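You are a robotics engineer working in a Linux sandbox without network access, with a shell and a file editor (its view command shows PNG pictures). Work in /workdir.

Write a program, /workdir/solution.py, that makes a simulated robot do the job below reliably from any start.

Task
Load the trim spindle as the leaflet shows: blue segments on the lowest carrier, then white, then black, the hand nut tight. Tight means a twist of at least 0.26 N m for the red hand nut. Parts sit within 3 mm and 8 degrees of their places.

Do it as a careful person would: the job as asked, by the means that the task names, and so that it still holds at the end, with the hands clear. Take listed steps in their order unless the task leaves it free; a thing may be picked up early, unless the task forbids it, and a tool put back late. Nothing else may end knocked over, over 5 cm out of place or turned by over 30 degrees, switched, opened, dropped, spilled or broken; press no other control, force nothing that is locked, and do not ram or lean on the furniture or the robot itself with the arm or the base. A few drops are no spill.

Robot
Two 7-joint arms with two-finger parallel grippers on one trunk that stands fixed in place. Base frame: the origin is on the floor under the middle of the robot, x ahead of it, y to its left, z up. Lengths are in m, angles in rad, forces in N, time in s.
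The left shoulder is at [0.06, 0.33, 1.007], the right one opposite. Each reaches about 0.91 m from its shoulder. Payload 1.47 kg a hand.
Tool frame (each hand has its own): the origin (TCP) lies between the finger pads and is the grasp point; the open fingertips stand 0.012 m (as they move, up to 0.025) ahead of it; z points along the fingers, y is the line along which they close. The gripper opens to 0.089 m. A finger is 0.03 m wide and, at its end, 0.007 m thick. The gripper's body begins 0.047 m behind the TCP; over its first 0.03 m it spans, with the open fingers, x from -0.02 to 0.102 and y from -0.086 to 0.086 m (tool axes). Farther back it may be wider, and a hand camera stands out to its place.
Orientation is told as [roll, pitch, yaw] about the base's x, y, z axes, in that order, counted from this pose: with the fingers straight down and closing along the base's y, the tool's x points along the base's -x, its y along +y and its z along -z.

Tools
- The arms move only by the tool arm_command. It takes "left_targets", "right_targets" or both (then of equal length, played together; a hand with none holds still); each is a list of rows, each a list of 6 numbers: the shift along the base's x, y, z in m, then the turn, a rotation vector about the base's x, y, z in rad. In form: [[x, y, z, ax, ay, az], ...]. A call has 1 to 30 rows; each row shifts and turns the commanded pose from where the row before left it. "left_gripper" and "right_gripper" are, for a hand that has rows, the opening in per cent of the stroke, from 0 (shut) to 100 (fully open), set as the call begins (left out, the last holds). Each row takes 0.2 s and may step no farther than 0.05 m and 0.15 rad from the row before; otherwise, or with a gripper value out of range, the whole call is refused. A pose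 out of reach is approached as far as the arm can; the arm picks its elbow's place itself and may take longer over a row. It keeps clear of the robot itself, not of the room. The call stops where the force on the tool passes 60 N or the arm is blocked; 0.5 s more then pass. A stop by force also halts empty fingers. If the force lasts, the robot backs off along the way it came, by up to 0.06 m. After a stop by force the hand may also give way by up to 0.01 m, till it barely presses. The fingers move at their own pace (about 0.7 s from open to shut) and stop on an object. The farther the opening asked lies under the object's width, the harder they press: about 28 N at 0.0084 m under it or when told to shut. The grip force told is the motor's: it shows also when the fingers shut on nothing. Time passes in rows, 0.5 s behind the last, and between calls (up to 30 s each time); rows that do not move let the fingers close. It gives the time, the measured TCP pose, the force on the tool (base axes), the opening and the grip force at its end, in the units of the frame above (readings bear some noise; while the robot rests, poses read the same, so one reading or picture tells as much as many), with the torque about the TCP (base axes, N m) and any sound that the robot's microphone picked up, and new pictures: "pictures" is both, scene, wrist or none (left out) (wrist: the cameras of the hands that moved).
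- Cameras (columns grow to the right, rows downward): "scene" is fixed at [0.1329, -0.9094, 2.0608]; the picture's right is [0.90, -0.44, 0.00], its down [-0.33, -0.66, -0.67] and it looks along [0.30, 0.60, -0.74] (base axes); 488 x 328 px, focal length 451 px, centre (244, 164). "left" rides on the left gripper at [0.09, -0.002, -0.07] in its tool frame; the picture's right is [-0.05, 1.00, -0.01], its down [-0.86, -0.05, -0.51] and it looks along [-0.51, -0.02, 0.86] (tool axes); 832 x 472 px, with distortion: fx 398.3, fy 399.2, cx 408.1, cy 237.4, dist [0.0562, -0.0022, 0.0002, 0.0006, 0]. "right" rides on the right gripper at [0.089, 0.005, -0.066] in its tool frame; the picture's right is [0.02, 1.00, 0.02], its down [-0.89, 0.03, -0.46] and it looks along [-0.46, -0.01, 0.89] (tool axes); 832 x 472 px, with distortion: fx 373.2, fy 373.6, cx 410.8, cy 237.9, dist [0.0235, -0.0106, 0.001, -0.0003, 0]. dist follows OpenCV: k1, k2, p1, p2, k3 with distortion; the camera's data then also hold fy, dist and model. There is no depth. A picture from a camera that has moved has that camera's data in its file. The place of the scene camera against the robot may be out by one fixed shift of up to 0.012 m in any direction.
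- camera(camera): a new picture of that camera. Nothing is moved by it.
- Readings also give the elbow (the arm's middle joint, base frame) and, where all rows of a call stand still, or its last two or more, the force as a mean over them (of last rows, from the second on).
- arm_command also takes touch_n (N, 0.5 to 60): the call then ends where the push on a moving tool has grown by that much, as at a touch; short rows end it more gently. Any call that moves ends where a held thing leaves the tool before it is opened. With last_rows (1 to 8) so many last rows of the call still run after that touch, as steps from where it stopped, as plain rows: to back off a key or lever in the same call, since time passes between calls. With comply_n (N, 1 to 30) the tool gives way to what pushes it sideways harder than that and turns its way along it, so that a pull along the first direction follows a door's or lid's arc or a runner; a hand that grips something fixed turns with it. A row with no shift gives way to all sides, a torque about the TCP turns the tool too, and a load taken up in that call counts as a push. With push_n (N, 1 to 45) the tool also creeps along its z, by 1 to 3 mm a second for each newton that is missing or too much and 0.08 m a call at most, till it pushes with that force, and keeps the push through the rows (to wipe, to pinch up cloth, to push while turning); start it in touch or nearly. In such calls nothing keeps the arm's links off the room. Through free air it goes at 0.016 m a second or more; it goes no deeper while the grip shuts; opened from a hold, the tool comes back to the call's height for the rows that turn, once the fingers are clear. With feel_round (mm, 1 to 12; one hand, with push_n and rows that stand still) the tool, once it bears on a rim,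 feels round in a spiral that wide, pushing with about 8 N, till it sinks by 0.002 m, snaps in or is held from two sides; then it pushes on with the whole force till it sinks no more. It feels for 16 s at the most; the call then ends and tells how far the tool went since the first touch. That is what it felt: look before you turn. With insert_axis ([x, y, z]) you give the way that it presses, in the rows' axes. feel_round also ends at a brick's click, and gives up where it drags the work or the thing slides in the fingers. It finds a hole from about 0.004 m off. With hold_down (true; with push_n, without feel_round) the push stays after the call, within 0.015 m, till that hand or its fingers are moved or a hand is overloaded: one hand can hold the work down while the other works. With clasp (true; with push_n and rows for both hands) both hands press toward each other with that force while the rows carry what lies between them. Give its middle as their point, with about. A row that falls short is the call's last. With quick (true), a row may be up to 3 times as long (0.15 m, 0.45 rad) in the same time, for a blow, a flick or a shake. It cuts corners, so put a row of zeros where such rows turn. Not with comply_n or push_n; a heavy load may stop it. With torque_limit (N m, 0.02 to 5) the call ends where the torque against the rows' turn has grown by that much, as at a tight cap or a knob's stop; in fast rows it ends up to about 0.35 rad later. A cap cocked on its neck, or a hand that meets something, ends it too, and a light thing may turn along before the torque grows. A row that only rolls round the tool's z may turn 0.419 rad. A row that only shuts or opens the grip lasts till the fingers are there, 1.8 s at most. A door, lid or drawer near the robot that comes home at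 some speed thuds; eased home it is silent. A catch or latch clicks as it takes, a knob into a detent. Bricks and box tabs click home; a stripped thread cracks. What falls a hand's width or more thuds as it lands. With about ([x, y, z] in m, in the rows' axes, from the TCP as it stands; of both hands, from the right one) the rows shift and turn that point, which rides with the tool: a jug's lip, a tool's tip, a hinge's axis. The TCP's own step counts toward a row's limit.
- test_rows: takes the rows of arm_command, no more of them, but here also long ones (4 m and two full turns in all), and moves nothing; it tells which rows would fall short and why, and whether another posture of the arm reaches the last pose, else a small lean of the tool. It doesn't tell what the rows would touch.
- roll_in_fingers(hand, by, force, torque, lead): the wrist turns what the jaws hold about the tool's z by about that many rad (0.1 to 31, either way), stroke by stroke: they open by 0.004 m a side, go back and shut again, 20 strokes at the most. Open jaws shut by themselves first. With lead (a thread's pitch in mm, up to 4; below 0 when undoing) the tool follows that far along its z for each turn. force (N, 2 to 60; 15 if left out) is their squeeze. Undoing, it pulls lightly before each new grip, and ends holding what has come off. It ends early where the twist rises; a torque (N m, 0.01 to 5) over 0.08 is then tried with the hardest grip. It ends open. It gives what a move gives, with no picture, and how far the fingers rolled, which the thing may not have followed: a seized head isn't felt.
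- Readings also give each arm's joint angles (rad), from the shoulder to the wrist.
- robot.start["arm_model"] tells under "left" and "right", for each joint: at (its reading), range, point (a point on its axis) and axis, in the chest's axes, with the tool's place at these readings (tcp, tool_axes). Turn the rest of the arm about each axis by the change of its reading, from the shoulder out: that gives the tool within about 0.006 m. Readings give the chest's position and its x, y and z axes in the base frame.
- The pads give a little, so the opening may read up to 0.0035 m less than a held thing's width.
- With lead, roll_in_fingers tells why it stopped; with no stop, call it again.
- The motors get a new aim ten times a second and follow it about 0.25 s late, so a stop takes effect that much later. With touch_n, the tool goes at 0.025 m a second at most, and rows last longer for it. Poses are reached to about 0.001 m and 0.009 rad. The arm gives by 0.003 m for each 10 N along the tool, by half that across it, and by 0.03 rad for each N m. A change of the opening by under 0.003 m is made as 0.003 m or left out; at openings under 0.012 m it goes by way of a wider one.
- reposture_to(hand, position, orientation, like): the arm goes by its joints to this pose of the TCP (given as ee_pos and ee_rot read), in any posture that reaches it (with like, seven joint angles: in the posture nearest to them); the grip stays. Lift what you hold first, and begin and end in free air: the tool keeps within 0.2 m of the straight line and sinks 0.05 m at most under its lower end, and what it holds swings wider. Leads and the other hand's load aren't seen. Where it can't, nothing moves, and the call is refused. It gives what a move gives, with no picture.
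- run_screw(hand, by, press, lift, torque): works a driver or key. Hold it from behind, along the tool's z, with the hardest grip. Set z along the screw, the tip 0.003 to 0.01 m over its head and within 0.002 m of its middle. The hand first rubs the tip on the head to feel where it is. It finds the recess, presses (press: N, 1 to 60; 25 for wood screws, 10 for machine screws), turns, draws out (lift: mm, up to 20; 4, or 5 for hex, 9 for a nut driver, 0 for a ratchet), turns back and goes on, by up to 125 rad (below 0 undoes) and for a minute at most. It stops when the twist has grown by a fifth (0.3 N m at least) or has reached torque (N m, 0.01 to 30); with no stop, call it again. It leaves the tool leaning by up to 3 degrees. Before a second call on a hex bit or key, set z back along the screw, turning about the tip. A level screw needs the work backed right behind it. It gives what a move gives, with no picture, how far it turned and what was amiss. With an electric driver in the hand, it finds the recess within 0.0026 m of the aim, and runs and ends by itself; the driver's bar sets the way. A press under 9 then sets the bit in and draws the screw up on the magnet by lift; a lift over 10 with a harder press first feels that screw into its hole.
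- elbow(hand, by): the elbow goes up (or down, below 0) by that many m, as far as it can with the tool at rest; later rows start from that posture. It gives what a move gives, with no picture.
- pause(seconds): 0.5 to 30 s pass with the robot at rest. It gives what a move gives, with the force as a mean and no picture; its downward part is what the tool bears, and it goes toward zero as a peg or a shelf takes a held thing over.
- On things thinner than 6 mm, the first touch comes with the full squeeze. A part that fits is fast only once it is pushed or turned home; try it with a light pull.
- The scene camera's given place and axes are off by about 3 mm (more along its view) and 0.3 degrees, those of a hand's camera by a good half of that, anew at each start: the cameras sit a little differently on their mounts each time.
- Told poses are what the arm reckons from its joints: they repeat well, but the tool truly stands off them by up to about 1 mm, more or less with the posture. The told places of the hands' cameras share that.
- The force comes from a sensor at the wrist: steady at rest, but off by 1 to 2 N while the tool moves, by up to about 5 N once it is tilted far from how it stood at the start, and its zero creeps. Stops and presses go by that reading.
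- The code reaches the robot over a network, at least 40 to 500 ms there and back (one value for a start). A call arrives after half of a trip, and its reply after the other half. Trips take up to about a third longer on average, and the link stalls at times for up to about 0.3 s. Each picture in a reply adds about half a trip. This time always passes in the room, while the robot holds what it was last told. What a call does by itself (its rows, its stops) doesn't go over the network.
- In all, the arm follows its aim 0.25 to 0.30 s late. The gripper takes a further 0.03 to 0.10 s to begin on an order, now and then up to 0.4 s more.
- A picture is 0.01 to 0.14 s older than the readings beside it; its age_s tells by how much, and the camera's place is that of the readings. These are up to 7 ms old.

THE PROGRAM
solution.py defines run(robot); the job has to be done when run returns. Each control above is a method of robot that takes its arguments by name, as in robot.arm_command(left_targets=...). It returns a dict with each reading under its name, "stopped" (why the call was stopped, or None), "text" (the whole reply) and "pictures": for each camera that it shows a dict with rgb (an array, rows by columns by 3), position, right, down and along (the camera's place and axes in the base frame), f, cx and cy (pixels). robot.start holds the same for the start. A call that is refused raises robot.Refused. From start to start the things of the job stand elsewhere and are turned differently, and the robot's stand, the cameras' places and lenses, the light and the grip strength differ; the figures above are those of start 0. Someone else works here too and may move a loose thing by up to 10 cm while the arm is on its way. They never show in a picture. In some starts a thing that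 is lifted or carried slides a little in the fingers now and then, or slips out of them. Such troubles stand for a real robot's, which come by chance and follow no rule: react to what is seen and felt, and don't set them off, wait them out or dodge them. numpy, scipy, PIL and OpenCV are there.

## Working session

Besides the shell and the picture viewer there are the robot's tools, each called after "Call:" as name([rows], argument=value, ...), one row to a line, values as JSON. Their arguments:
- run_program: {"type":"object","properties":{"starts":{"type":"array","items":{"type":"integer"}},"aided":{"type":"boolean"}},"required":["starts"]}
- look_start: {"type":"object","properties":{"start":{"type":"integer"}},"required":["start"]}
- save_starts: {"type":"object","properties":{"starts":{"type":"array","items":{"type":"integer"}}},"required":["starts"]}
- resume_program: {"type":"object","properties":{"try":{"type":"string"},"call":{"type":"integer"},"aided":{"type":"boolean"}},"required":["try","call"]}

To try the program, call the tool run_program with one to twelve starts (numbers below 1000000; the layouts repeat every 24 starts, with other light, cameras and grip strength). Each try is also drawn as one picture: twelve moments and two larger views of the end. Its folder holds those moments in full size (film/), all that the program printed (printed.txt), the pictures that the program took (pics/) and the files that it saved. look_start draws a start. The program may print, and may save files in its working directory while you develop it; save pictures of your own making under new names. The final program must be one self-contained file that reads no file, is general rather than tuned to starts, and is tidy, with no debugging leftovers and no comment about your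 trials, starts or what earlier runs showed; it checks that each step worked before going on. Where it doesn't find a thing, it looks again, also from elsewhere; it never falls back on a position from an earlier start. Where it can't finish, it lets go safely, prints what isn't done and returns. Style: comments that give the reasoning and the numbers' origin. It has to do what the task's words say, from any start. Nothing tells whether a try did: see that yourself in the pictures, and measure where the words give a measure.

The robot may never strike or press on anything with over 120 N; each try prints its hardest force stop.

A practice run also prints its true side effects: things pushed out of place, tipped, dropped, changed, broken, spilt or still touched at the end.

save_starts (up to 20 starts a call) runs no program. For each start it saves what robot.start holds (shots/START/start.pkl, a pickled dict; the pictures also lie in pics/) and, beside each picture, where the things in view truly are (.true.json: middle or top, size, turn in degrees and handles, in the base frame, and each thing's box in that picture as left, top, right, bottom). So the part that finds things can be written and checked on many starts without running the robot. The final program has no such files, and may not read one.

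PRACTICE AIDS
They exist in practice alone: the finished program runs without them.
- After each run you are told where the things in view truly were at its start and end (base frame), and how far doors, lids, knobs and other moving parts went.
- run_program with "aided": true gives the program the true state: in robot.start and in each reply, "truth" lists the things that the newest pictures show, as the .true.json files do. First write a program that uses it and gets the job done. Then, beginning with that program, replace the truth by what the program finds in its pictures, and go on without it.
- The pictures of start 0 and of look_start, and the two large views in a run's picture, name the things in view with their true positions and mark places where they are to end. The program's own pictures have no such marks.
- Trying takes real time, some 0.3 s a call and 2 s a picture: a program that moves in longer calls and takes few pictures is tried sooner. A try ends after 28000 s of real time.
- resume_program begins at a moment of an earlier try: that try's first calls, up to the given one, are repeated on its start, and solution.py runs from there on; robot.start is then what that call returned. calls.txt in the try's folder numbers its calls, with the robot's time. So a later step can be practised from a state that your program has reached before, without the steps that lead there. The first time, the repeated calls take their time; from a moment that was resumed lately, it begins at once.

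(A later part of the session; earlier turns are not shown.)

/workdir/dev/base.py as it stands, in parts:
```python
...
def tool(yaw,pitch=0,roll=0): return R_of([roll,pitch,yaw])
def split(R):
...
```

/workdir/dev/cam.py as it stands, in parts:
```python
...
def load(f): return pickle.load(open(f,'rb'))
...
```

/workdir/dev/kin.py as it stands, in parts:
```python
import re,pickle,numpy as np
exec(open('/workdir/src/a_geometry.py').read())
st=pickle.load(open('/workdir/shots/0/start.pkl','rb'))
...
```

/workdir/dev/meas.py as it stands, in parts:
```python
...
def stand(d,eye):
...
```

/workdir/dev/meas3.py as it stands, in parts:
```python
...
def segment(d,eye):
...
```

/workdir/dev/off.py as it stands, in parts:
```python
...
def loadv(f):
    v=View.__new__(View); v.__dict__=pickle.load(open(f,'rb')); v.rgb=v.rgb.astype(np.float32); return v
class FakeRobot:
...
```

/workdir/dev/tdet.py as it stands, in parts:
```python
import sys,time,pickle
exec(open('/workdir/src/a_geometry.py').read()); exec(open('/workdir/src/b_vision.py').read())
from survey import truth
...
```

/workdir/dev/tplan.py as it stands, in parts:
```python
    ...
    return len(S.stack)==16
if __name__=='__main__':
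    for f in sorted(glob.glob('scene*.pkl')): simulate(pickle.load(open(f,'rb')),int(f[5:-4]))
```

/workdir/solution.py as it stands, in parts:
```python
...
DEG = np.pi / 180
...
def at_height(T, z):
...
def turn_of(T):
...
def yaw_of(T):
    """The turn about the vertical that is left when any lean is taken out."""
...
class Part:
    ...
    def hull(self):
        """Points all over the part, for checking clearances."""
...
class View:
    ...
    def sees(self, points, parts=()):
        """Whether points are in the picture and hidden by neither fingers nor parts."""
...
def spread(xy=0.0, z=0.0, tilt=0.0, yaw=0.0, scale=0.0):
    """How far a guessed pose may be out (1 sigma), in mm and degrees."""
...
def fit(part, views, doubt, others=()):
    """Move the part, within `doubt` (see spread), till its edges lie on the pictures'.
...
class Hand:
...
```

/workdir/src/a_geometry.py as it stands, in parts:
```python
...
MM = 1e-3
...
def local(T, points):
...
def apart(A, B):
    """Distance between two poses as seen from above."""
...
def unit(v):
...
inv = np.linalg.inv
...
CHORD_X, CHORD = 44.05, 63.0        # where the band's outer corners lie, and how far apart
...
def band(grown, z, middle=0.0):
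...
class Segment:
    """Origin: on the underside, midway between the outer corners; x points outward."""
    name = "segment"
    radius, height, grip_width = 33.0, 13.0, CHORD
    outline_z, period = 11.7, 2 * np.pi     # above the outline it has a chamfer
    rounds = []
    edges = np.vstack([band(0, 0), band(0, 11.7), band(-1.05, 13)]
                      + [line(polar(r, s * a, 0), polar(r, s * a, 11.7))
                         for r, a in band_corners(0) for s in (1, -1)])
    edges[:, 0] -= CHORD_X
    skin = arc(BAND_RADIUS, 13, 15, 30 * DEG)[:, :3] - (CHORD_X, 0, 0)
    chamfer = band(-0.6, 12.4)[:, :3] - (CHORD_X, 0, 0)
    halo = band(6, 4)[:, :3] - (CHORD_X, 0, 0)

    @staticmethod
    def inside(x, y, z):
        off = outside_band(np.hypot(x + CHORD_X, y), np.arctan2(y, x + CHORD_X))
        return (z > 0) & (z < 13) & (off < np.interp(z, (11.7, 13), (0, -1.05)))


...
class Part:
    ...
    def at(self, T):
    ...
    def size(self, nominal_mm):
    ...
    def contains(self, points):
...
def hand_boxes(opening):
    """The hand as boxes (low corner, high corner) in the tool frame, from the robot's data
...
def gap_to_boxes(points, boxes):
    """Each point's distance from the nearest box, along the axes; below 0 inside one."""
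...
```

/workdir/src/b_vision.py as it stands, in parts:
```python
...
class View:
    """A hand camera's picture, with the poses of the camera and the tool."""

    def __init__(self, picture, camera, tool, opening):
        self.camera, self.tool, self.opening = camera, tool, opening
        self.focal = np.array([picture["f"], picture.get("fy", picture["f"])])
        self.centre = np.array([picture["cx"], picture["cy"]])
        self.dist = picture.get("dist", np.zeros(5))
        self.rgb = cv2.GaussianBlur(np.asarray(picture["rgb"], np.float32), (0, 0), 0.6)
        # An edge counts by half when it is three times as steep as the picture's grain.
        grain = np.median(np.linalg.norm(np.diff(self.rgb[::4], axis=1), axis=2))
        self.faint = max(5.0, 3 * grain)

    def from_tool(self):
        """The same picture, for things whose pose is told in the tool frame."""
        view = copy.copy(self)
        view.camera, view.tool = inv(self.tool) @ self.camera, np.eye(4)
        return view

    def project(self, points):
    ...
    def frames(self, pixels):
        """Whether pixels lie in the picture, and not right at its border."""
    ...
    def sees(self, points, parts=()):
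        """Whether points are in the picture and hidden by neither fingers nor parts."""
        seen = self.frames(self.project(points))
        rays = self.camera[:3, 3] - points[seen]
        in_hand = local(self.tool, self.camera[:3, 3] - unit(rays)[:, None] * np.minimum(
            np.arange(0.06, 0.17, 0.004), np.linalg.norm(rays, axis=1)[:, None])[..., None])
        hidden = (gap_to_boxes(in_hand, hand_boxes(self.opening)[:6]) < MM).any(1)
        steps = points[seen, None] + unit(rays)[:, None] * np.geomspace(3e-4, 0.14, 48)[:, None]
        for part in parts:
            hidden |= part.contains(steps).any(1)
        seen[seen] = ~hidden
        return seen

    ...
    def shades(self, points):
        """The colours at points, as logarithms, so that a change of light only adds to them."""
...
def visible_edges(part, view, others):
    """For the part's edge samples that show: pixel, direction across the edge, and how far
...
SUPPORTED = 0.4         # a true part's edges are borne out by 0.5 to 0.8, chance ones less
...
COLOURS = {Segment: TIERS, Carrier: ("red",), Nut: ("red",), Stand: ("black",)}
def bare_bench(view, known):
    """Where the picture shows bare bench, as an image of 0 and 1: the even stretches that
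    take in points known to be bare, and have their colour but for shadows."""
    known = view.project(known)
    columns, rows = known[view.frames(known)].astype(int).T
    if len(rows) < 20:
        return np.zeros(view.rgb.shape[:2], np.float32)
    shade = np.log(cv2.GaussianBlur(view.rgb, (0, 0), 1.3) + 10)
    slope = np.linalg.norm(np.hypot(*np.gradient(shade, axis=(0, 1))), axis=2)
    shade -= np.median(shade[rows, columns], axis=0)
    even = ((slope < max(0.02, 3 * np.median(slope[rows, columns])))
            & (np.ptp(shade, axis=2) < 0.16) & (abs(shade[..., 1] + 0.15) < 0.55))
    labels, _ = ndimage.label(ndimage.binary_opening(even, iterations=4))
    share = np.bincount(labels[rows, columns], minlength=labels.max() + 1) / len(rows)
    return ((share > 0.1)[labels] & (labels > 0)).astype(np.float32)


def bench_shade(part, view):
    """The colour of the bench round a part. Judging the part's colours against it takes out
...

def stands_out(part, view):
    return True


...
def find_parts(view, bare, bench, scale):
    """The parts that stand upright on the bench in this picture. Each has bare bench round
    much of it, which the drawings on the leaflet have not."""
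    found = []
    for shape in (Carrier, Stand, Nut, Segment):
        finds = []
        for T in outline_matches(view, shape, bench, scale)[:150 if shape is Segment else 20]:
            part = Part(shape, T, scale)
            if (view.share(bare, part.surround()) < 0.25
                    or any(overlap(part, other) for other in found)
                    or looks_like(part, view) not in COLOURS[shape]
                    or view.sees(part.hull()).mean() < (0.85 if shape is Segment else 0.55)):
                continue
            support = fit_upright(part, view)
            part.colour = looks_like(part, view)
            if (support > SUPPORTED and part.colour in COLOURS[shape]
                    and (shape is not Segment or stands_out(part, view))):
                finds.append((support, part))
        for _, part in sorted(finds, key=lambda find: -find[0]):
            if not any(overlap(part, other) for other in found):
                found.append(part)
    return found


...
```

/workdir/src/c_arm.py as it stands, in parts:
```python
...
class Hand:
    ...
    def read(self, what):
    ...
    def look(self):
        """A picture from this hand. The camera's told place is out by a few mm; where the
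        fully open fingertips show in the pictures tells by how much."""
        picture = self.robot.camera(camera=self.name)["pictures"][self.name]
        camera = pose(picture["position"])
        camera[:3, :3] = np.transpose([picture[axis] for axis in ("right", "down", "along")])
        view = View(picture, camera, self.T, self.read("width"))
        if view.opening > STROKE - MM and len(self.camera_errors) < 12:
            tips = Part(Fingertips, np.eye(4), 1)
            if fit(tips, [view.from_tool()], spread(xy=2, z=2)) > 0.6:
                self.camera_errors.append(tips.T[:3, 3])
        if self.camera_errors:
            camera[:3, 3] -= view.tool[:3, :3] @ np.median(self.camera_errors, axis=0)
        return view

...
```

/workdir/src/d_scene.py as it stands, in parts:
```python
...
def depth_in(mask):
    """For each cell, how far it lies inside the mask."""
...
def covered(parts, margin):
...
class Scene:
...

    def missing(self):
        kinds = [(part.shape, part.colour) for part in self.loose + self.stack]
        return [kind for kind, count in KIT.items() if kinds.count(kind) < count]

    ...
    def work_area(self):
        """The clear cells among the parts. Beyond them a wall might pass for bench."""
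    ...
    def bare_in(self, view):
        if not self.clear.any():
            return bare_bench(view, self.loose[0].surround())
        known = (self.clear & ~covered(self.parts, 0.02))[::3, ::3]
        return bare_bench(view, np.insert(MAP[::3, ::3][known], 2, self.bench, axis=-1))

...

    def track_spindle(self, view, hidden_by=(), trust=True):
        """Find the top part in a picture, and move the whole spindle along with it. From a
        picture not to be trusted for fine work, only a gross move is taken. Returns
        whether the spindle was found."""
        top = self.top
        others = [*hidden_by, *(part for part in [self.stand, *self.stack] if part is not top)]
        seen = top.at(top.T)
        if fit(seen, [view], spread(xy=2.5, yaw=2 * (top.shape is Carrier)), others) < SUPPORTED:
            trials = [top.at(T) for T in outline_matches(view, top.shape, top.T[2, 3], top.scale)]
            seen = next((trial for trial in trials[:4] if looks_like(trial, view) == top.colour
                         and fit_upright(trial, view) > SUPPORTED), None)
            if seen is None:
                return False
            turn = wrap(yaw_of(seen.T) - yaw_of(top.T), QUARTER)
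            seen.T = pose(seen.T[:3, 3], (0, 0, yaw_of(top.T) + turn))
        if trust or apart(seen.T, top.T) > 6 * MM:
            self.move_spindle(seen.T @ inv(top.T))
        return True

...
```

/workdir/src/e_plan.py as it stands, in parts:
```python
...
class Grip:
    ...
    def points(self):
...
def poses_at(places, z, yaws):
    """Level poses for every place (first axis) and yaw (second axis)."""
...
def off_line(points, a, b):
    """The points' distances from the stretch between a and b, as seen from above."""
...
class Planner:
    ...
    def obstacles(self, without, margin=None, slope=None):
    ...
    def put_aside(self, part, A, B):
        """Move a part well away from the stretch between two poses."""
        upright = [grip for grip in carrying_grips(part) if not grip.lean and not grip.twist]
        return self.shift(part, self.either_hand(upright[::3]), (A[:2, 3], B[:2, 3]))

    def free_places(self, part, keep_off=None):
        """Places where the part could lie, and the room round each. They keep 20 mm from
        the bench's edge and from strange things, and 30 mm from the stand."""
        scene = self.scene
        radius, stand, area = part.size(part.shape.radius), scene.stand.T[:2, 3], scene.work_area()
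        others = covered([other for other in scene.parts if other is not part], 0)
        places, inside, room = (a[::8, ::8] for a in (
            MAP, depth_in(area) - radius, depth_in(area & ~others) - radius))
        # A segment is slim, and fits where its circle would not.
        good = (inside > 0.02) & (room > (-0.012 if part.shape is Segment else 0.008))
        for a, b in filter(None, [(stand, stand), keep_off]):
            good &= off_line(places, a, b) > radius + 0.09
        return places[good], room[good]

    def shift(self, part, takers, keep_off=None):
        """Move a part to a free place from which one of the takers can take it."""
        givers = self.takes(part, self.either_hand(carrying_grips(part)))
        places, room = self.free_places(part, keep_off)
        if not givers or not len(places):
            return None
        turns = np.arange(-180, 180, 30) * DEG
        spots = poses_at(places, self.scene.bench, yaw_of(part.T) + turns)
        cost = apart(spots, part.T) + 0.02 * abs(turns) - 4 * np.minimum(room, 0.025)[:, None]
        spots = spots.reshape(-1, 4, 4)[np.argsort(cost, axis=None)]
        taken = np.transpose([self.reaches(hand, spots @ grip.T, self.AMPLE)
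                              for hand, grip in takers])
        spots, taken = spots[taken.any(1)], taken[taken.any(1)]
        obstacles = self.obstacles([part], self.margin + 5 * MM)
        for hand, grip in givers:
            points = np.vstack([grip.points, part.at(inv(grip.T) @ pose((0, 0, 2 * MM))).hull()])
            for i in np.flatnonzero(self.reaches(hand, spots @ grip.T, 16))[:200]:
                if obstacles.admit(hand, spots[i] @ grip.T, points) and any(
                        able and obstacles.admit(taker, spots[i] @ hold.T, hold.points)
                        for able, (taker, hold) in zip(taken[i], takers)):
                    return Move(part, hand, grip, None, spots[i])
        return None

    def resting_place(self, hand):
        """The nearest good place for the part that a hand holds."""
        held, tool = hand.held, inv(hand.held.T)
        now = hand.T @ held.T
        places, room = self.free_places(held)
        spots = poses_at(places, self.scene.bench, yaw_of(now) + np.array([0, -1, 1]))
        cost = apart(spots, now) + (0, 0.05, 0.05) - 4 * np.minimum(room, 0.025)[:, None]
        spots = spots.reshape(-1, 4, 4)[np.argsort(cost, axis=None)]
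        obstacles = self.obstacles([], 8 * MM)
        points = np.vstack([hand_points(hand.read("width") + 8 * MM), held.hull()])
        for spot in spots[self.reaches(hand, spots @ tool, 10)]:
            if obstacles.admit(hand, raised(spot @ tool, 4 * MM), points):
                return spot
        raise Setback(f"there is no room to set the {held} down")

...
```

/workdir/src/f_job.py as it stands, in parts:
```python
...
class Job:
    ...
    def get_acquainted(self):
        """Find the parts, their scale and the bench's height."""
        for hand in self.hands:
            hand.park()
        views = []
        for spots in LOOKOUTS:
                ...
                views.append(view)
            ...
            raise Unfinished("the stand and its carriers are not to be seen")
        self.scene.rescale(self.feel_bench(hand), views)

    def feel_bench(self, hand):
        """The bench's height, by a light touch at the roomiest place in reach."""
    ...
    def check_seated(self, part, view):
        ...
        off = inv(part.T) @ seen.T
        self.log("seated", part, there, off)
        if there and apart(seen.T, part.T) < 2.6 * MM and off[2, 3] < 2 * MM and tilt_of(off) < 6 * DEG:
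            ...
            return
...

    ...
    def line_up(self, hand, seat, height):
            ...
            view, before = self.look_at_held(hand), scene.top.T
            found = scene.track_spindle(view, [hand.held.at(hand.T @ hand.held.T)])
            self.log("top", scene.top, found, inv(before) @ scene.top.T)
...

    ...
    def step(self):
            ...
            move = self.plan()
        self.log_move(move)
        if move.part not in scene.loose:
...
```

```bash
cd /workdir && cat > dev/q6.py <<'EOF'
from off import *
rows=pickle.load(open('rows.pkl','rb')); cache={}; out=[]
for name,d,i,T,sc,col,su in rows:
    if (d,i) not in cache: cache={(d,i):loadv(f'{d}/v{i}.pkl')}
    v=cache[d,i]; p=Part(Segment,T,sc,col); b=bench_shade(p,v)
    sk=v.shades(p.points(Segment.skin))-b; rough=abs(np.diff(sk,axis=0)).max()
    own=v.shades(p.points(Segment.chamfer))-b
    # halo: for each rim point, the nearer of top-level / bench-level rings that isn't on the part
    hs=[v.shades(p.points(band(5,z)[:,:3]-(CHORD_X,0,0)))-b for z in (0,12)]
    ok=np.any([(np.ptp(h,axis=1)<.2)&(h[:,1]>-.7)&(h[:,1]<.22) for h in hs],0)
    dis=np.any([(np.ptp(h,axis=1)<.2)&(h[:,1]>-.7)&(h[:,1]<.22)&(abs(own-h).max(1)>.12) for h in hs],0)
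    sp=lambda m:[x.mean() for x in np.split(m,(16,32,37))]
    out.append((name,col,su,rough,ok.mean(),min(sp(ok)),dis.mean(),min(sp(dis)),apart(T,v.camera),d[-2:],i,T[0,3],T[1,3]))
pickle.dump(out,open('feat.pkl','wb'))
print('su rough ok okmin dis dismin dist')
for n in ('black','blue','white','false'):
    a=np.array([r[2:9] for r in out if r[0]==n]); print(n,len(a)); print(np.percentile(a,[0,3,50,97,100],axis=0).round(2))
for r in out:
    if r[0]=='false' and r[3]<.3 and r[4]>.6: print(r[1],np.round(r[2:9],2),r[9:11],np.round(r[11:],2))
EOF
cd dev && OMP_NUM_THREADS=1 python q6.py
```

```text
su rough ok okmin dis dismin dist
black 166
[[0.49 0.02 0.93 0.6  0.76 0.2  0.02]
 [0.6  0.02 1.   1.   0.86 0.44 0.03]
 [0.71 0.05 1.   1.   1.   1.   0.19]
 [0.81 0.13 1.   1.   1.   1.   0.37]
 [0.85 0.19 1.   1.   1.   1.   0.4 ]]
blue 164
[[0.53 0.01 0.86 0.   0.86 0.   0.01]
 [0.56 0.02 1.   1.   1.   1.   0.04]
 [0.67 0.05 1.   1.   1.   1.   0.18]
 [0.76 0.11 1.   1.   1.   1.   0.39]
 [0.8  0.25 1.   1.   1.   1.   0.44]]
white 183
[[0.48 0.   0.93 0.4  0.83 0.4  0.01]
 [0.5  0.01 0.99 0.97 0.98 0.94 0.04]
 [0.58 0.02 1.   1.   1.   1.   0.19]
 [0.68 0.04 1.   1.   1.   1.   0.38]
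 [0.73 0.1  1.   1.   1.   1.   0.41]]
false 84
[[0.39 0.04 0.05 0.   0.05 0.   0.07]
 [0.39 0.06 0.21 0.   0.2  0.   0.08]
 [0.44 0.4  0.45 0.   0.43 0.   0.24]
 [0.57 0.99 1.   1.   0.8  0.4  0.4 ]
 [0.61 1.09 1.   1.   0.86 0.6  0.46]]
black [0.39 0.11 0.9  0.75 0.62 0.2  0.32] ('21', 6) [0.57 0.01]
white [0.42 0.06 0.69 0.44 0.67 0.38 0.41] ('t4', 7) [ 0.77 -0.65]
white [0.43 0.12 1.   1.   0.64 0.4  0.33] ('13', 1) [0.85 0.  ]
black [0.42 0.16 1.   1.   0.45 0.19 0.23] ('13', 2) [0.94 0.21]
black [0.39 0.14 1.   1.   0.64 0.2  0.14] ('13', 2) [ 0.84 -0.03]
black [0.41 0.09 0.86 0.   0.55 0.   0.19] ('20', 6) [ 0.88 -0.25]
black [0.41 0.09 0.93 0.8  0.79 0.   0.41] ('22', 1) [ 0.8  -0.09]
black [0.49 0.06 0.62 0.19 0.62 0.19 0.21] ('22', 5) [ 0.96 -0.1 ]
white [0.47 0.13 0.69 0.38 0.55 0.19 0.34] ('22', 5) [ 0.93 -0.37]
white [0.44 0.24 0.69 0.25 0.64 0.12 0.4 ] ('22', 5) [0.83 0.32]
white [0.41 0.1  1.   1.   0.55 0.   0.33] ('22', 5) [0.85 0.24]
blue [0.43 0.23 0.62 0.12 0.48 0.   0.36] ('t3', 3) [ 0.62 -0.29]
black [0.42 0.12 0.74 0.31 0.64 0.25 0.12] ('t5', 6) [ 0.82 -0.27]
black [0.4  0.11 0.93 0.81 0.86 0.6  0.28] ('t5', 6) [ 0.81 -0.54]
```

```bash
cd /workdir && python - <<'EOF'
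p='src/b_vision.py'; s=open(p).read()
s=s.replace('''def stands_out(part, view):
    return True
''','''def stands_out(segment, view):
    """Many a chance edge has a segment's curve, but a true segment is of one colour and has
    bench close round it. Returns the share of its outline for which that holds."""
    if abs(np.diff(view.shades(segment.points(Segment.skin)), axis=0)).max() > 0.3:
        return 0.0
    own, halo = (view.shades(segment.points(points)) - bench_shade(segment, view)
                 for points in (Segment.chamfer, Segment.halo))
    is_bench = (np.ptp(halo, axis=-1) < 0.2) & (halo[..., 1] > -0.7) & (halo[..., 1] < 0.22)
    return (is_bench & (abs(own - halo).max(-1) > 0.12)).any(0).mean()
''')
s=s.replace('''            if (support > SUPPORTED and part.colour in COLOURS[shape]
                    and (shape is not Segment or stands_out(part, view))):
                finds''','''            if part.colour and shape is Segment:
                support *= stands_out(part, view)
            if support > SUPPORTED and part.colour in COLOURS[shape]:
                finds''')
open(p,'w').write(s)
p='src/a_geometry.py'; s=open(p).read()
s=s.replace('''    halo = band(6, 4)[:, :3] - (CHORD_X, 0, 0)
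''','''    # Two rings close round it, so that from any side one of them isn't hidden by it.
    halo = np.array([band(5, z)[:, :3] for z in (0, 12)]) - (CHORD_X, 0, 0)
''')
open(p,'w').write(s)
EOF
cd dev && python -c "
import pickle,numpy as np
o=pickle.load(open('feat.pkl','rb'))
t=sorted(r[2]*r[6] for r in o if r[0]!='false'); f=sorted(r[2]*r[6]*(r[3]<.3) for r in o if r[0]=='false'); print(np.round(t[:8],2),np.round(f[-5:],2))"; OMP_NUM_THREADS=1 python tsurvey.py
```

```text
[0.43 0.45 0.48 0.49 0.49 0.49 0.49 0.5 ] [0.28 0.29 0.3  0.32 0.34]
21 dz 0.4 dscale -0.0002 2.9
  extra nut [0.527 0.169]
   17 [] mean [-0.176  0.032 -0.105] max [0.957 0.663 0.964] stand [0.236 0.108 0.964] 15.3
4 dz 3.4 dscale -0.0055 3.1
  extra nut [ 0.609 -0.118]
   17 [] mean [ 1.042  0.94  -0.173] max [2.325 1.693 3.025] stand [ 1.536  1.074 -3.025] 16.2
13 dz 1.2 dscale -0.0064 3.3
  extra nut [ 0.578 -0.041]
   17 [] mean [2.352 0.527 0.111] max [3.954 1.618 2.167] stand [0.751 0.172 2.167] 15.6
20 dz 1.1 dscale -0.0084 2.8
  extra nut [0.536 0.113]
   17 [] mean [ 0.984 -0.282 -0.146] max [2.258 1.738 1.41 ] stand [1.144 0.558 1.23 ] 14.2
22 dz -1.2 dscale -0.0019 2.8
  extra nut [0.575 0.168]
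   17 [] mean [ 0.434 -0.297  0.122] max [1.86  1.489 0.877] stand [ 1.012 -0.104  0.7  ] 14.4
3 dz -0.0 dscale -0.0082 3.1
  extra nut [0.559 0.105]
   17 [] mean [-0.577  0.755  0.774] max [ 2.23   1.837 14.87 ] stand [ 0.564  0.359 14.87 ] 13.8
5 dz -0.7 dscale -0.0020 3.5
  extra nut [0.568 0.021]
   17 [] mean [-0.116  0.971 -0.131] max [1.399 1.743 4.523] stand [ 0.015  1.57  -4.523] 15.4
7 dz 1.1 dscale -0.0046 3.0
  extra nut [0.554 0.28 ]
   17 [] mean [ 0.334  0.008 -0.174] max [3.264 1.616 2.053] stand [-0.296 -0.472  2.053] 14.0
```

```bash
cd /workdir && python - <<'EOF'
p='src/d_scene.py'; s=open(p).read()
s=s.replace('''    def missing(self):
''','''    def rescale(self, bench, views):
        """With the bench's true height, the carriers tell the set's true scale."""
        scales = []
        for part in self.parts:
            part.T = at_height(part.T, bench)
            showing = [view for view in views if view.sees(part.hull()).mean() > 0.9]
            if part.shape is Carrier and fit(part, showing, spread(xy=2, scale=0.01)) > SUPPORTED:
                scales.append(part.scale)
        self.bench, self.scale = bench, np.median(scales or [self.scale])
        for part in self.parts:
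            part.scale = self.scale

    def missing(self):
''')
open(p,'w').write(s)
EOF
cat > dev/build.py <<'EOF'
import sys,glob,re
src='\n\n'.join(open(f).read() for f in sorted(glob.glob('/workdir/src/*.py')))
if 'final' in sys.argv:
    src=''.join(l for l in src.splitlines(True) if not re.match(r'\s*LOG\(',l))
else:
    src+='\n\n'+open('/workdir/dev/hooks.py').read()
    for a in sys.argv[1:]: src+='\n\n'+open(a).read()
open('/workdir/solution.py','w').write(src); compile(src,'solution.py','exec'); print(len(src.splitlines()),'lines')
EOF
cat > dev/hooks.py <<'EOF'
import pickle, time, traceback
np.set_printoptions(precision=2, suppress=True, linewidth=200)
_S = dict(n=0, job=None)
_log = open('log.txt', 'w')
def _fmt(a):
    if isinstance(a, np.ndarray) and a.shape == (4, 4):
        return f'{np.round(a[:3,3]*1e3,1)}mm {np.round(turn_of(a)/DEG,1)}deg'
    if isinstance(a, Move):
        g = a.grip
        return (f'{a.part} at {np.round(a.part.T[:2,3],3).tolist()} {yaw_of(a.part.T)/DEG:.0f} {a.hand.name} lean {g.lean/DEG:.0f} w {g.width*1e3:.0f} tw {g.twist/DEG:.0f} '
                + ('SEAT' if a.seat is not None else f'-> {np.round(a.place[:2,3],3).tolist()} {yaw_of(a.place)/DEG:.0f}'))
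    if isinstance(a, (float, np.floating)): return f'{a:.4g}'
    return str(a)[:150]
def LOG(*a):
    job = _S['job']; t = max(h.reading.get('clock', 0) for h in job.hands) if job else 0
    _log.write(f'{t:6.1f} v{_S["n"]-1} ' + ' '.join(map(_fmt, a)) + '\n'); _log.flush()
_look = Hand.look
def _look2(self):
    v = _look(self); d = dict(v.__dict__); d['rgb'] = d['rgb'].astype(np.float16)
    sc = _S['job'].scene
    if sc: d['parts'] = [(p.shape.name, p.T, p.scale, p.colour, w) for w, ps in (('loose', sc.loose), ('stack', sc.stack), ('stand', [sc.stand]), ('held', [self.held])) for p in ps if p]
    pickle.dump(d, open(f'v{_S["n"]}.pkl', 'wb')); _S['n'] += 1
    return v
Hand.look = _look2
_init = Job.__init__
def _init2(self, robot): _init(self, robot); _S['job'] = self
Job.__init__ = _init2
_print = print
def print(*a): LOG('PRINT', *a); _print(*a)
EOF
sed -i 's/self\.log_move(move)/LOG("MOVE", move)/; s/self\.log(/LOG(/' src/f_job.py
python - <<'EOF'
p='/workdir/src/f_job.py'; s=open(p).read()
s=s.replace('''        self.scene.rescale(self.feel_bench(hand), views)
''','''        LOG("tri", self.scene.bench, self.scene.scale, self.scene.missing())
        self.scene.rescale(self.feel_bench(hand), views)
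        LOG("felt", self.scene.bench, self.scene.scale)
''')
open(p,'w').write(s)
p='/workdir/dev/off.py'; s=open(p).read()
if 'def LOG' not in s: open(p,'w').write(s+'def LOG(*a): pass\n')
EOF
python dev/build.py; df -h /workdir | tail -1
```

```text
1675 lines
/dev/vda        252G  1.9G   80G   3% /
```

Call:
run_program(starts=[0], aided=true)

```text
start 0: the program ran to its end; ended at 100 s after 44 calls; force stops 0; side effects: carrier is still touched; picture: runs/010_start0/film.png
truly, at the start (base frame, m): spindle stand middle [0.673, 0.232, 0.798], turned -106.0 degrees; trim carrier middle [0.538, 0.325, 0.752], turned -87.0 degrees; blue trim segment middle [0.53, 0.211, 0.743], turned -163.0 degrees; blue trim segment middle [0.602, -0.177, 0.743], turned 149.0 degrees; blue trim segment middle [0.527, -0.047, 0.743], turned 59.0 degrees; blue trim segment middle [0.673, -0.027, 0.743], turned -98.0 degrees; trim carrier middle [0.689, 0.382, 0.752], turned -68.0 degrees; white trim segment middle [0.676, 0.074, 0.743], turned -120.0 degrees; white trim segment middle [0.768, 0.188, 0.743], turned 78.0 degrees; white trim segment middle [0.775, 0.067, 0.743], turned 102.0 degrees; white trim segment middle [0.749, -0.008, 0.743], turned -96.0 degrees; trim carrier middle [0.627, 0.506, 0.752], turned -72.0 degrees; black trim segment middle [0.623, 0.068, 0.743], turned 92.0 degrees; black trim segment middle [0.516, 0.074, 0.743], turned 108.0 degrees; black trim segment middle [0.831, -0.079, 0.743], turned -108.0 degrees; black trim segment middle [0.615, -0.057, 0.743], turned 94.0 degrees
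truly, at the end (base frame, m): spindle stand middle [0.654, 0.248, 0.798], turned -133.0 degrees; trim carrier middle [0.538, 0.325, 0.752], turned -87.0 degrees; blue trim segment middle [0.53, 0.211, 0.743], turned -163.0 degrees; blue trim segment middle [0.602, -0.177, 0.743], turned 149.0 degrees; blue trim segment middle [0.527, -0.047, 0.743], turned 59.0 degrees; blue trim segment middle [0.673, -0.027, 0.743], turned -98.0 degrees; trim carrier middle [0.34, 0.33, 1.014], turned 0.0 degrees; white trim segment middle [0.676, 0.074, 0.743], turned -120.0 degrees; white trim segment middle [0.768, 0.188, 0.743], turned 78.0 degrees; white trim segment middle [0.775, 0.067, 0.743], turned 102.0 degrees; white trim segment middle [0.749, -0.008, 0.743], turned -96.0 degrees; trim carrier middle [0.627, 0.506, 0.752], turned -72.0 degrees; black trim segment middle [0.623, 0.068, 0.743], turned 92.0 degrees; black trim segment middle [0.516, 0.074, 0.743], turned 108.0 degrees; black trim segment middle [0.831, -0.079, 0.743], turned -108.0 degrees; black trim segment middle [0.615, -0.057, 0.743], turned 94.0 degrees
Setback: the stand has been moved.
Setback: there is no room to set the carrier down.
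Setback: there is no room to set the carrier down.
Setback: there is no room to set the carrier down.
Setback: there is no room to set the carrier down.
Setback: there is no room to set the carrier down.
Setback: there is no room to set the carrier down.
Setback: there is no room to set the carrier down.
Setback: there is no room to set the carrier down.
Setback: there is no room to set the carrier down.
Setback: there is no room to set the carrier down.
Setback: there is no room to set the carrier down.
Not finished: too many tries have brought nothing.
```

```bash
cd /workdir && head -30 runs/010_start0/log.txt; ls runs/010_start0; cut -c1-170 runs/010_start0/calls.txt | tail -26
```

```text
  44.9 v7 tri 0.7351 0.9842 []
  56.7 v7 felt 0.7357 0.9832
  56.7 v7 MOVE stand at [0.674, 0.232] -17 left lean 0 w 12 tw 0 -> [0.656, 0.25] -42
  83.1 v9 MOVE carrier at [0.689, 0.381] 21 left lean 0 w 29 tw 0 SEAT
  97.0 v11 held carrier [0.54 0.51] [-0.2  0.3  0.5]mm [-0.2  0.1 -0.2]deg
  97.0 v11 top stand False [-0.  0.  0.]mm [0. 0. 0.]deg
  97.0 v11 PRINT Setback: the stand has been moved.
  97.0 v11 PRINT Setback: there is no room to set the carrier down.
  97.0 v11 PRINT Setback: there is no room to set the carrier down.
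  97.0 v11 PRINT Setback: there is no room to set the carrier down.
  97.0 v11 PRINT Setback: there is no room to set the carrier down.
  97.0 v11 PRINT Setback: there is no room to set the carrier down.
  97.0 v11 PRINT Setback: there is no room to set the carrier down.
  97.0 v11 PRINT Setback: there is no room to set the carrier down.
  97.0 v11 PRINT Setback: there is no room to set the carrier down.
  97.0 v11 PRINT Setback: there is no room to set the carrier down.
  97.0 v11 PRINT Setback: there is no room to set the carrier down.
  97.0 v11 PRINT Setback: there is no room to set the carrier down.
  97.0 v11 PRINT Not finished: too many tries have brought nothing.
calls.txt
film
film.png
log.txt
pics
printed.txt
solution.py
v0.pkl
v1.pkl
v10.pkl
v11.pkl
v2.pkl
v3.pkl
v4.pkl
v5.pkl
v6.pkl
v7.pkl
v8.pkl
v9.pkl
19 45.1 s camera
20 50.7 s arm_command
21 52.3 s arm_command
22 55.2 s arm_command
23 56.7 s arm_command
24 59.9 s reposture_to
25 64.7 s arm_command
26 64.9 s camera
27 68.2 s arm_command
28 71.2 s arm_command
29 72.5 s arm_command
30 73.5 s arm_command
31 75.5 s arm_command
32 76.4 s arm_command
33 78.0 s arm_command
34 79.2 s arm_command
35 83.1 s arm_command
36 83.4 s camera
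37 86.6 s arm_command
38 86.8 s camera
39 89.9 s arm_command
40 92.1 s arm_command
41 93.2 s arm_command
42 97.0 s arm_command
43 97.2 s camera
44 99.8 s reposture_to
```

View /workdir/runs/010_start0/film.png

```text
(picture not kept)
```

```bash
cd /workdir && cat > dev/show.py <<'EOF'
from off import *
SH={c.name:c for c in (Segment,Carrier,Stand,Nut)}
def parts_of(v,*which):
    return [Part(SH[n],(v.tool@T if w=='held' else T),s,c) for n,T,s,c,w in getattr(v,'parts',[]) if not which or w in which]
def overlay(v,parts=None,gain=1.0):
    im=np.ascontiguousarray((v.rgb*gain).clip(0,255).astype(np.uint8)[:,:,::-1]); P=parts_of(v) if parts is None else parts
    for p in P:
        for x,y in visible_edges(p,v,[q for q in P if q is not p])[0]: im[int(round(y)),int(round(x))]=(0,255,0)
    return np.ascontiguousarray(im[::-1,::-1])
if __name__=='__main__':
    d=glob.glob(f'/workdir/runs/{sys.argv[1]}')[0]; ims=[]
    for n in sys.argv[2:]:
        im=overlay(loadv(f'{d}/v{n.rstrip("r")}.pkl'),[] if n.endswith('r') else None,1.2); cv2.putText(im,n,(5,15),0,0.5,(0,255,255)); ims.append(im)
    if len(ims)>1 and len(ims)%2: ims.append(ims[0]*0)
    cv2.imwrite('/workdir/dev/m1.png',np.vstack([np.hstack(ims[i:i+2]) for i in range(0,len(ims),2)]))
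EOF
cd dev && python show.py 010_start0 8 9 10 11
```

```text
(no output)
```

View /workdir/dev/m1.png

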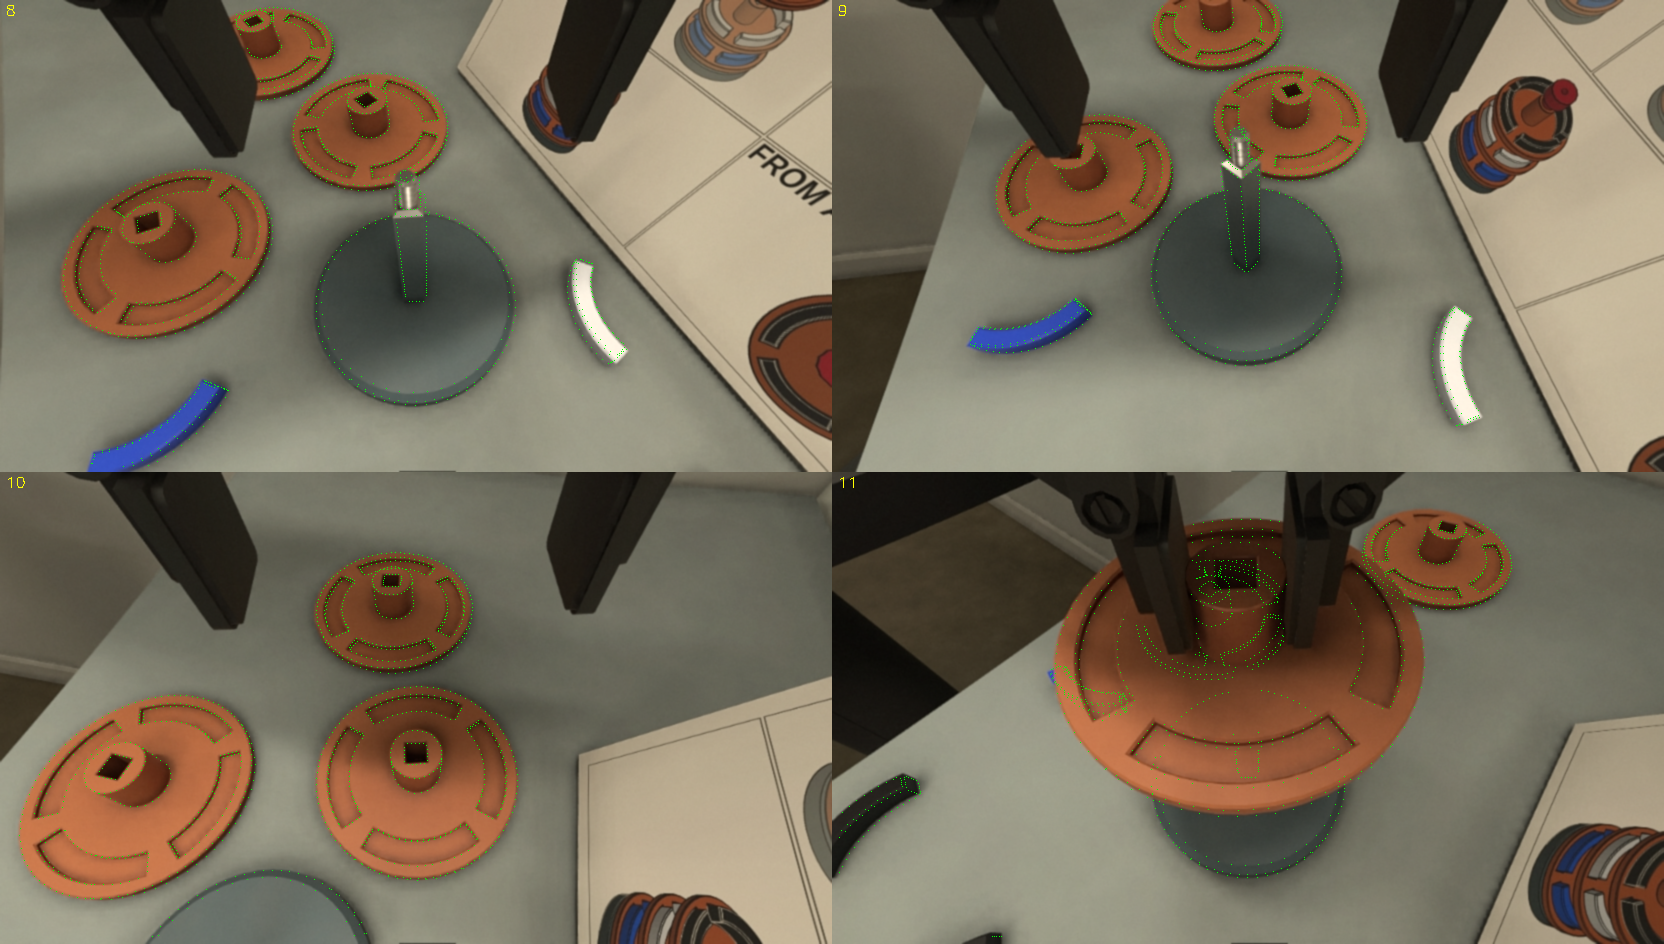

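```bash
cd /workdir && cat > dev/ed.py <<'EOF'
def sub(f,*pairs):
    import glob
    p=glob.glob(f'/workdir/src/{f}*.py')[0]; s=open(p).read()
    for a,b in zip(pairs[::2],pairs[1::2]):
        assert s.count(a)==1,(s.count(a),a)
        s=s.replace(a,b)
    open(p,'w').write(s)
def between(f,a,b,new):
    import glob
    p=glob.glob(f'/workdir/src/{f}*.py')[0]; s=open(p).read()
    assert s.count(a)==1,(s.count(a),a)
    i=s.index(a); j=s.index(b,i) if b else len(s)
    open(p,'w').write(s[:i]+new+s[j:])
EOF
cd dev && python - <<'EOF'
from ed import *
sub('b','''    """A hand camera's picture, with the poses of the camera and the tool."""

    def __init__(self, picture, camera, tool, opening):
        self.camera, self.tool, self.opening = camera, tool, opening
''','''    """A hand camera's picture, with the poses of the camera, the tool and what it holds."""

    def __init__(self, picture, camera, tool, opening, held):
        self.camera, self.tool, self.opening = camera, tool, opening
        self.held = [held.at(tool @ held.T)] if held else []
''','''        """The same picture, for things whose pose is told in the tool frame."""
        view = copy.copy(self)
        view.camera, view.tool = inv(self.tool) @ self.camera, np.eye(4)
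''','''        """The same picture, for fitting what rides with the tool, in the tool frame."""
        view = copy.copy(self)
        view.camera, view.tool, view.held = inv(self.tool) @ self.camera, np.eye(4), []
''')
between('b','''        rays = self.camera[:3, 3] - points[seen]''','''        seen[seen] = ~hidden''','''        points, eye = points[seen], self.camera[:3, 3]
        rays, lengths = unit(eye - points), np.linalg.norm(eye - points, axis=1)
        depths = np.minimum(np.arange(0.06, 0.17, 0.004), lengths[:, None])
        in_hand = local(self.tool, eye - rays[:, None] * depths[..., None])
        hidden = (gap_to_boxes(in_hand, hand_boxes(self.opening)[:6]) < MM).any(1)
        for part in [*parts, *self.held]:       # follow each ray up from the part's underside
            entry = -local(part.T, points)[:, 2] / np.maximum(rays @ part.T[:3, 2], 0.01)
            steps = entry.clip(0)[:, None] + np.geomspace(3e-4, 0.14, 48)
            hidden |= part.contains(points[:, None] + rays[:, None] * steps[..., None]).any(1)
''')
sub('b','''    known = view.project(known)
    columns, rows = known[view.frames(known)].astype(int).T
''','''    columns, rows = view.project(known[view.sees(known)]).astype(int).T
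''')
sub('c','view = View(picture, camera, self.T, self.read("width"))','view = View(picture, camera, self.T, self.read("width"), self.held)')
sub('d','''        known = (self.clear & ~covered(self.parts, 0.02))[::3, ::3]
        return bare_bench(view, np.insert(MAP[::3, ::3][known], 2, self.bench, axis=-1))''','''        known = (self.clear & ~covered(self.parts, 0.02))[::5, ::5]
        return bare_bench(view, np.insert(MAP[::5, ::5][known], 2, self.bench, axis=-1))''',
'def track_spindle(self, view, hidden_by=(), trust=True):','def track_spindle(self, view, trust=True):',
'others = [*hidden_by, *(part for part in [self.stand, *self.stack] if part is not top)]','others = [part for part in [self.stand, *self.stack] if part is not top]')
sub('f','found = scene.track_spindle(view, [hand.held.at(hand.T @ hand.held.T)])','found = scene.track_spindle(view)')
between('e','    def free_places(','    def shift(','''    def free_spots(self, part, turns, keep_off):
        """Poses in which the part could lie, 20 mm from the bench's edge and from strange
        things, and well off some stretches. Near and roomy ones come first."""
        scene = self.scene
        radius, area = part.size(part.shape.radius), scene.work_area()
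        others = covered([other for other in scene.parts if other is not part], 0)
        places, inside, room = (a[::8, ::8] for a in (
            MAP, depth_in(area) - radius, depth_in(area & ~others) - radius))
        # A segment is slim, and fits where its circle would not.
        good = (inside > 0.015) & (room > (-0.012 if part.shape is Segment else 0.006))
        for A, B in keep_off:           # 30 mm more than the stand would need there
            good &= off_line(places, A[:2, 3], B[:2, 3]) > radius + 0.09
        spots = poses_at(places[good], scene.bench, yaw_of(part.T) + turns)
        cost = apart(spots, part.T) + 0.02 * abs(turns) - 4 * room[good, None].clip(None, 0.025)
        return spots.reshape(-1, 4, 4)[np.argsort(cost, axis=None)]

''')
between('e','''        places, room = self.free_places(part, keep_off)
        if not givers''','''        taken = np.transpose''','''        spots = self.free_spots(part, np.arange(-180, 180, 30) * DEG,
                                [(self.scene.stand.T, self.scene.stand.T), *keep_off])
''')
sub('e','def shift(self, part, takers, keep_off=None):','def shift(self, part, takers, keep_off=()):','(A[:2, 3], B[:2, 3]))\n\n    def free','[(A, B)])\n\n    def free')
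between('e','''        now = hand.T @ held.T
''','''        obstacles = self.obstacles([], 8 * MM)''','''        spots = self.free_spots(held.at(hand.T @ held.T), np.arange(-90, 91, 45) * DEG, [])
''')
sub('e','obstacles = self.obstacles([], 8 * MM)','obstacles = self.obstacles([], 6 * MM)')
EOF
sed -i "s/v.__dict__=pickle.load(open(f,'rb'));/v.__dict__=pickle.load(open(f,'rb')); v.held=[Part({c.name:c for c in (Segment,Carrier,Nut)}[n],v.tool@T,s,c) for n,T,s,c,w in getattr(v,'parts',[]) if w=='held'];/" off.py
sed -i "s/d\['rgb'\] = d\['rgb'\].astype(np.float16)/d['rgb'] = d['rgb'].astype(np.float16); d['held'] = []/" hooks.py
cd .. && python dev/build.py
```

```text
1670 lines
```

Call:
run_program(starts=[0], aided=true)

```text
start 0: the program ran to its end; ended at 1224 s after 532 calls; force stops 0; side effects: segment white is still touched; picture: runs/011_start0/film.png
truly, at the start (base frame, m): spindle stand middle [0.673, 0.232, 0.798], turned -106.0 degrees; trim carrier middle [0.538, 0.325, 0.752], turned -87.0 degrees; blue trim segment middle [0.53, 0.211, 0.743], turned -163.0 degrees; blue trim segment middle [0.602, -0.177, 0.743], turned 149.0 degrees; blue trim segment middle [0.527, -0.047, 0.743], turned 59.0 degrees; blue trim segment middle [0.673, -0.027, 0.743], turned -98.0 degrees; trim carrier middle [0.689, 0.382, 0.752], turned -68.0 degrees; white trim segment middle [0.676, 0.074, 0.743], turned -120.0 degrees; white trim segment middle [0.768, 0.188, 0.743], turned 78.0 degrees; white trim segment middle [0.775, 0.067, 0.743], turned 102.0 degrees; white trim segment middle [0.749, -0.008, 0.743], turned -96.0 degrees; trim carrier middle [0.627, 0.506, 0.752], turned -72.0 degrees; black trim segment middle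 [0.623, 0.068, 0.743], turned 92.0 degrees; black trim segment middle [0.516, 0.074, 0.743], turned 108.0 degrees; black trim segment middle [0.831, -0.079, 0.743], turned -108.0 degrees; black trim segment middle [0.615, -0.057, 0.743], turned 94.0 degrees
truly, at the end (base frame, m): spindle stand middle [0.651, 0.245, 0.798], turned -132.0 degrees; trim carrier middle [0.651, 0.245, 0.799], turned -42.0 degrees; blue trim segment middle [0.682, 0.216, 0.762], turned -133.0 degrees; blue trim segment middle [0.621, 0.213, 0.762], turned 138.0 degrees; trim carrier middle [0.65, 0.245, 0.768], turned -42.0 degrees; white trim segment middle [0.607, 0.232, 0.799], turned 32.0 degrees; white trim segment middle [0.768, 0.188, 0.743], turned 78.0 degrees; white trim segment middle [0.333, 0.33, 1.017], turned -90.0 degrees; white trim segment middle [0.749, -0.008, 0.743], turned -96.0 degrees; trim carrier middle [0.627, 0.506, 0.752], turned -72.0 degrees; black trim segment middle [0.623, 0.068, 0.743], turned 92.0 degrees; black trim segment middle [0.831, -0.079, 0.743], turned -108.0 degrees; black trim segment middle [0.615, -0.057, 0.743], turned 94.0 degrees; red hand nut middle [0.682, -0.116, 0.746], turned -59.0 degrees; runner block middle [0.642, -0.257, 0.747], turned -77.0 degrees
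Setback: the blue segment is not in its seat.
Setback: the blue segment is not in its seat.
Setback: the white segment is not in its seat.
Setback: the white segment is not in its seat.
Setback: the white segment is not in its seat.
Setback: the white segment is not in its seat.
Setback: the white segment is not in its seat.
Setback: the white segment is not in its seat.
Setback: the white segment slipped out of the fingers.
Setback: the white segment met something over its pocket.
Setback: the white segment met something over its pocket.
Setback: the white segment met something over its pocket.
Setback: the white segment met something over its pocket.
Setback: the white segment met something over its pocket.
Not finished: too many tries have brought nothing.
```

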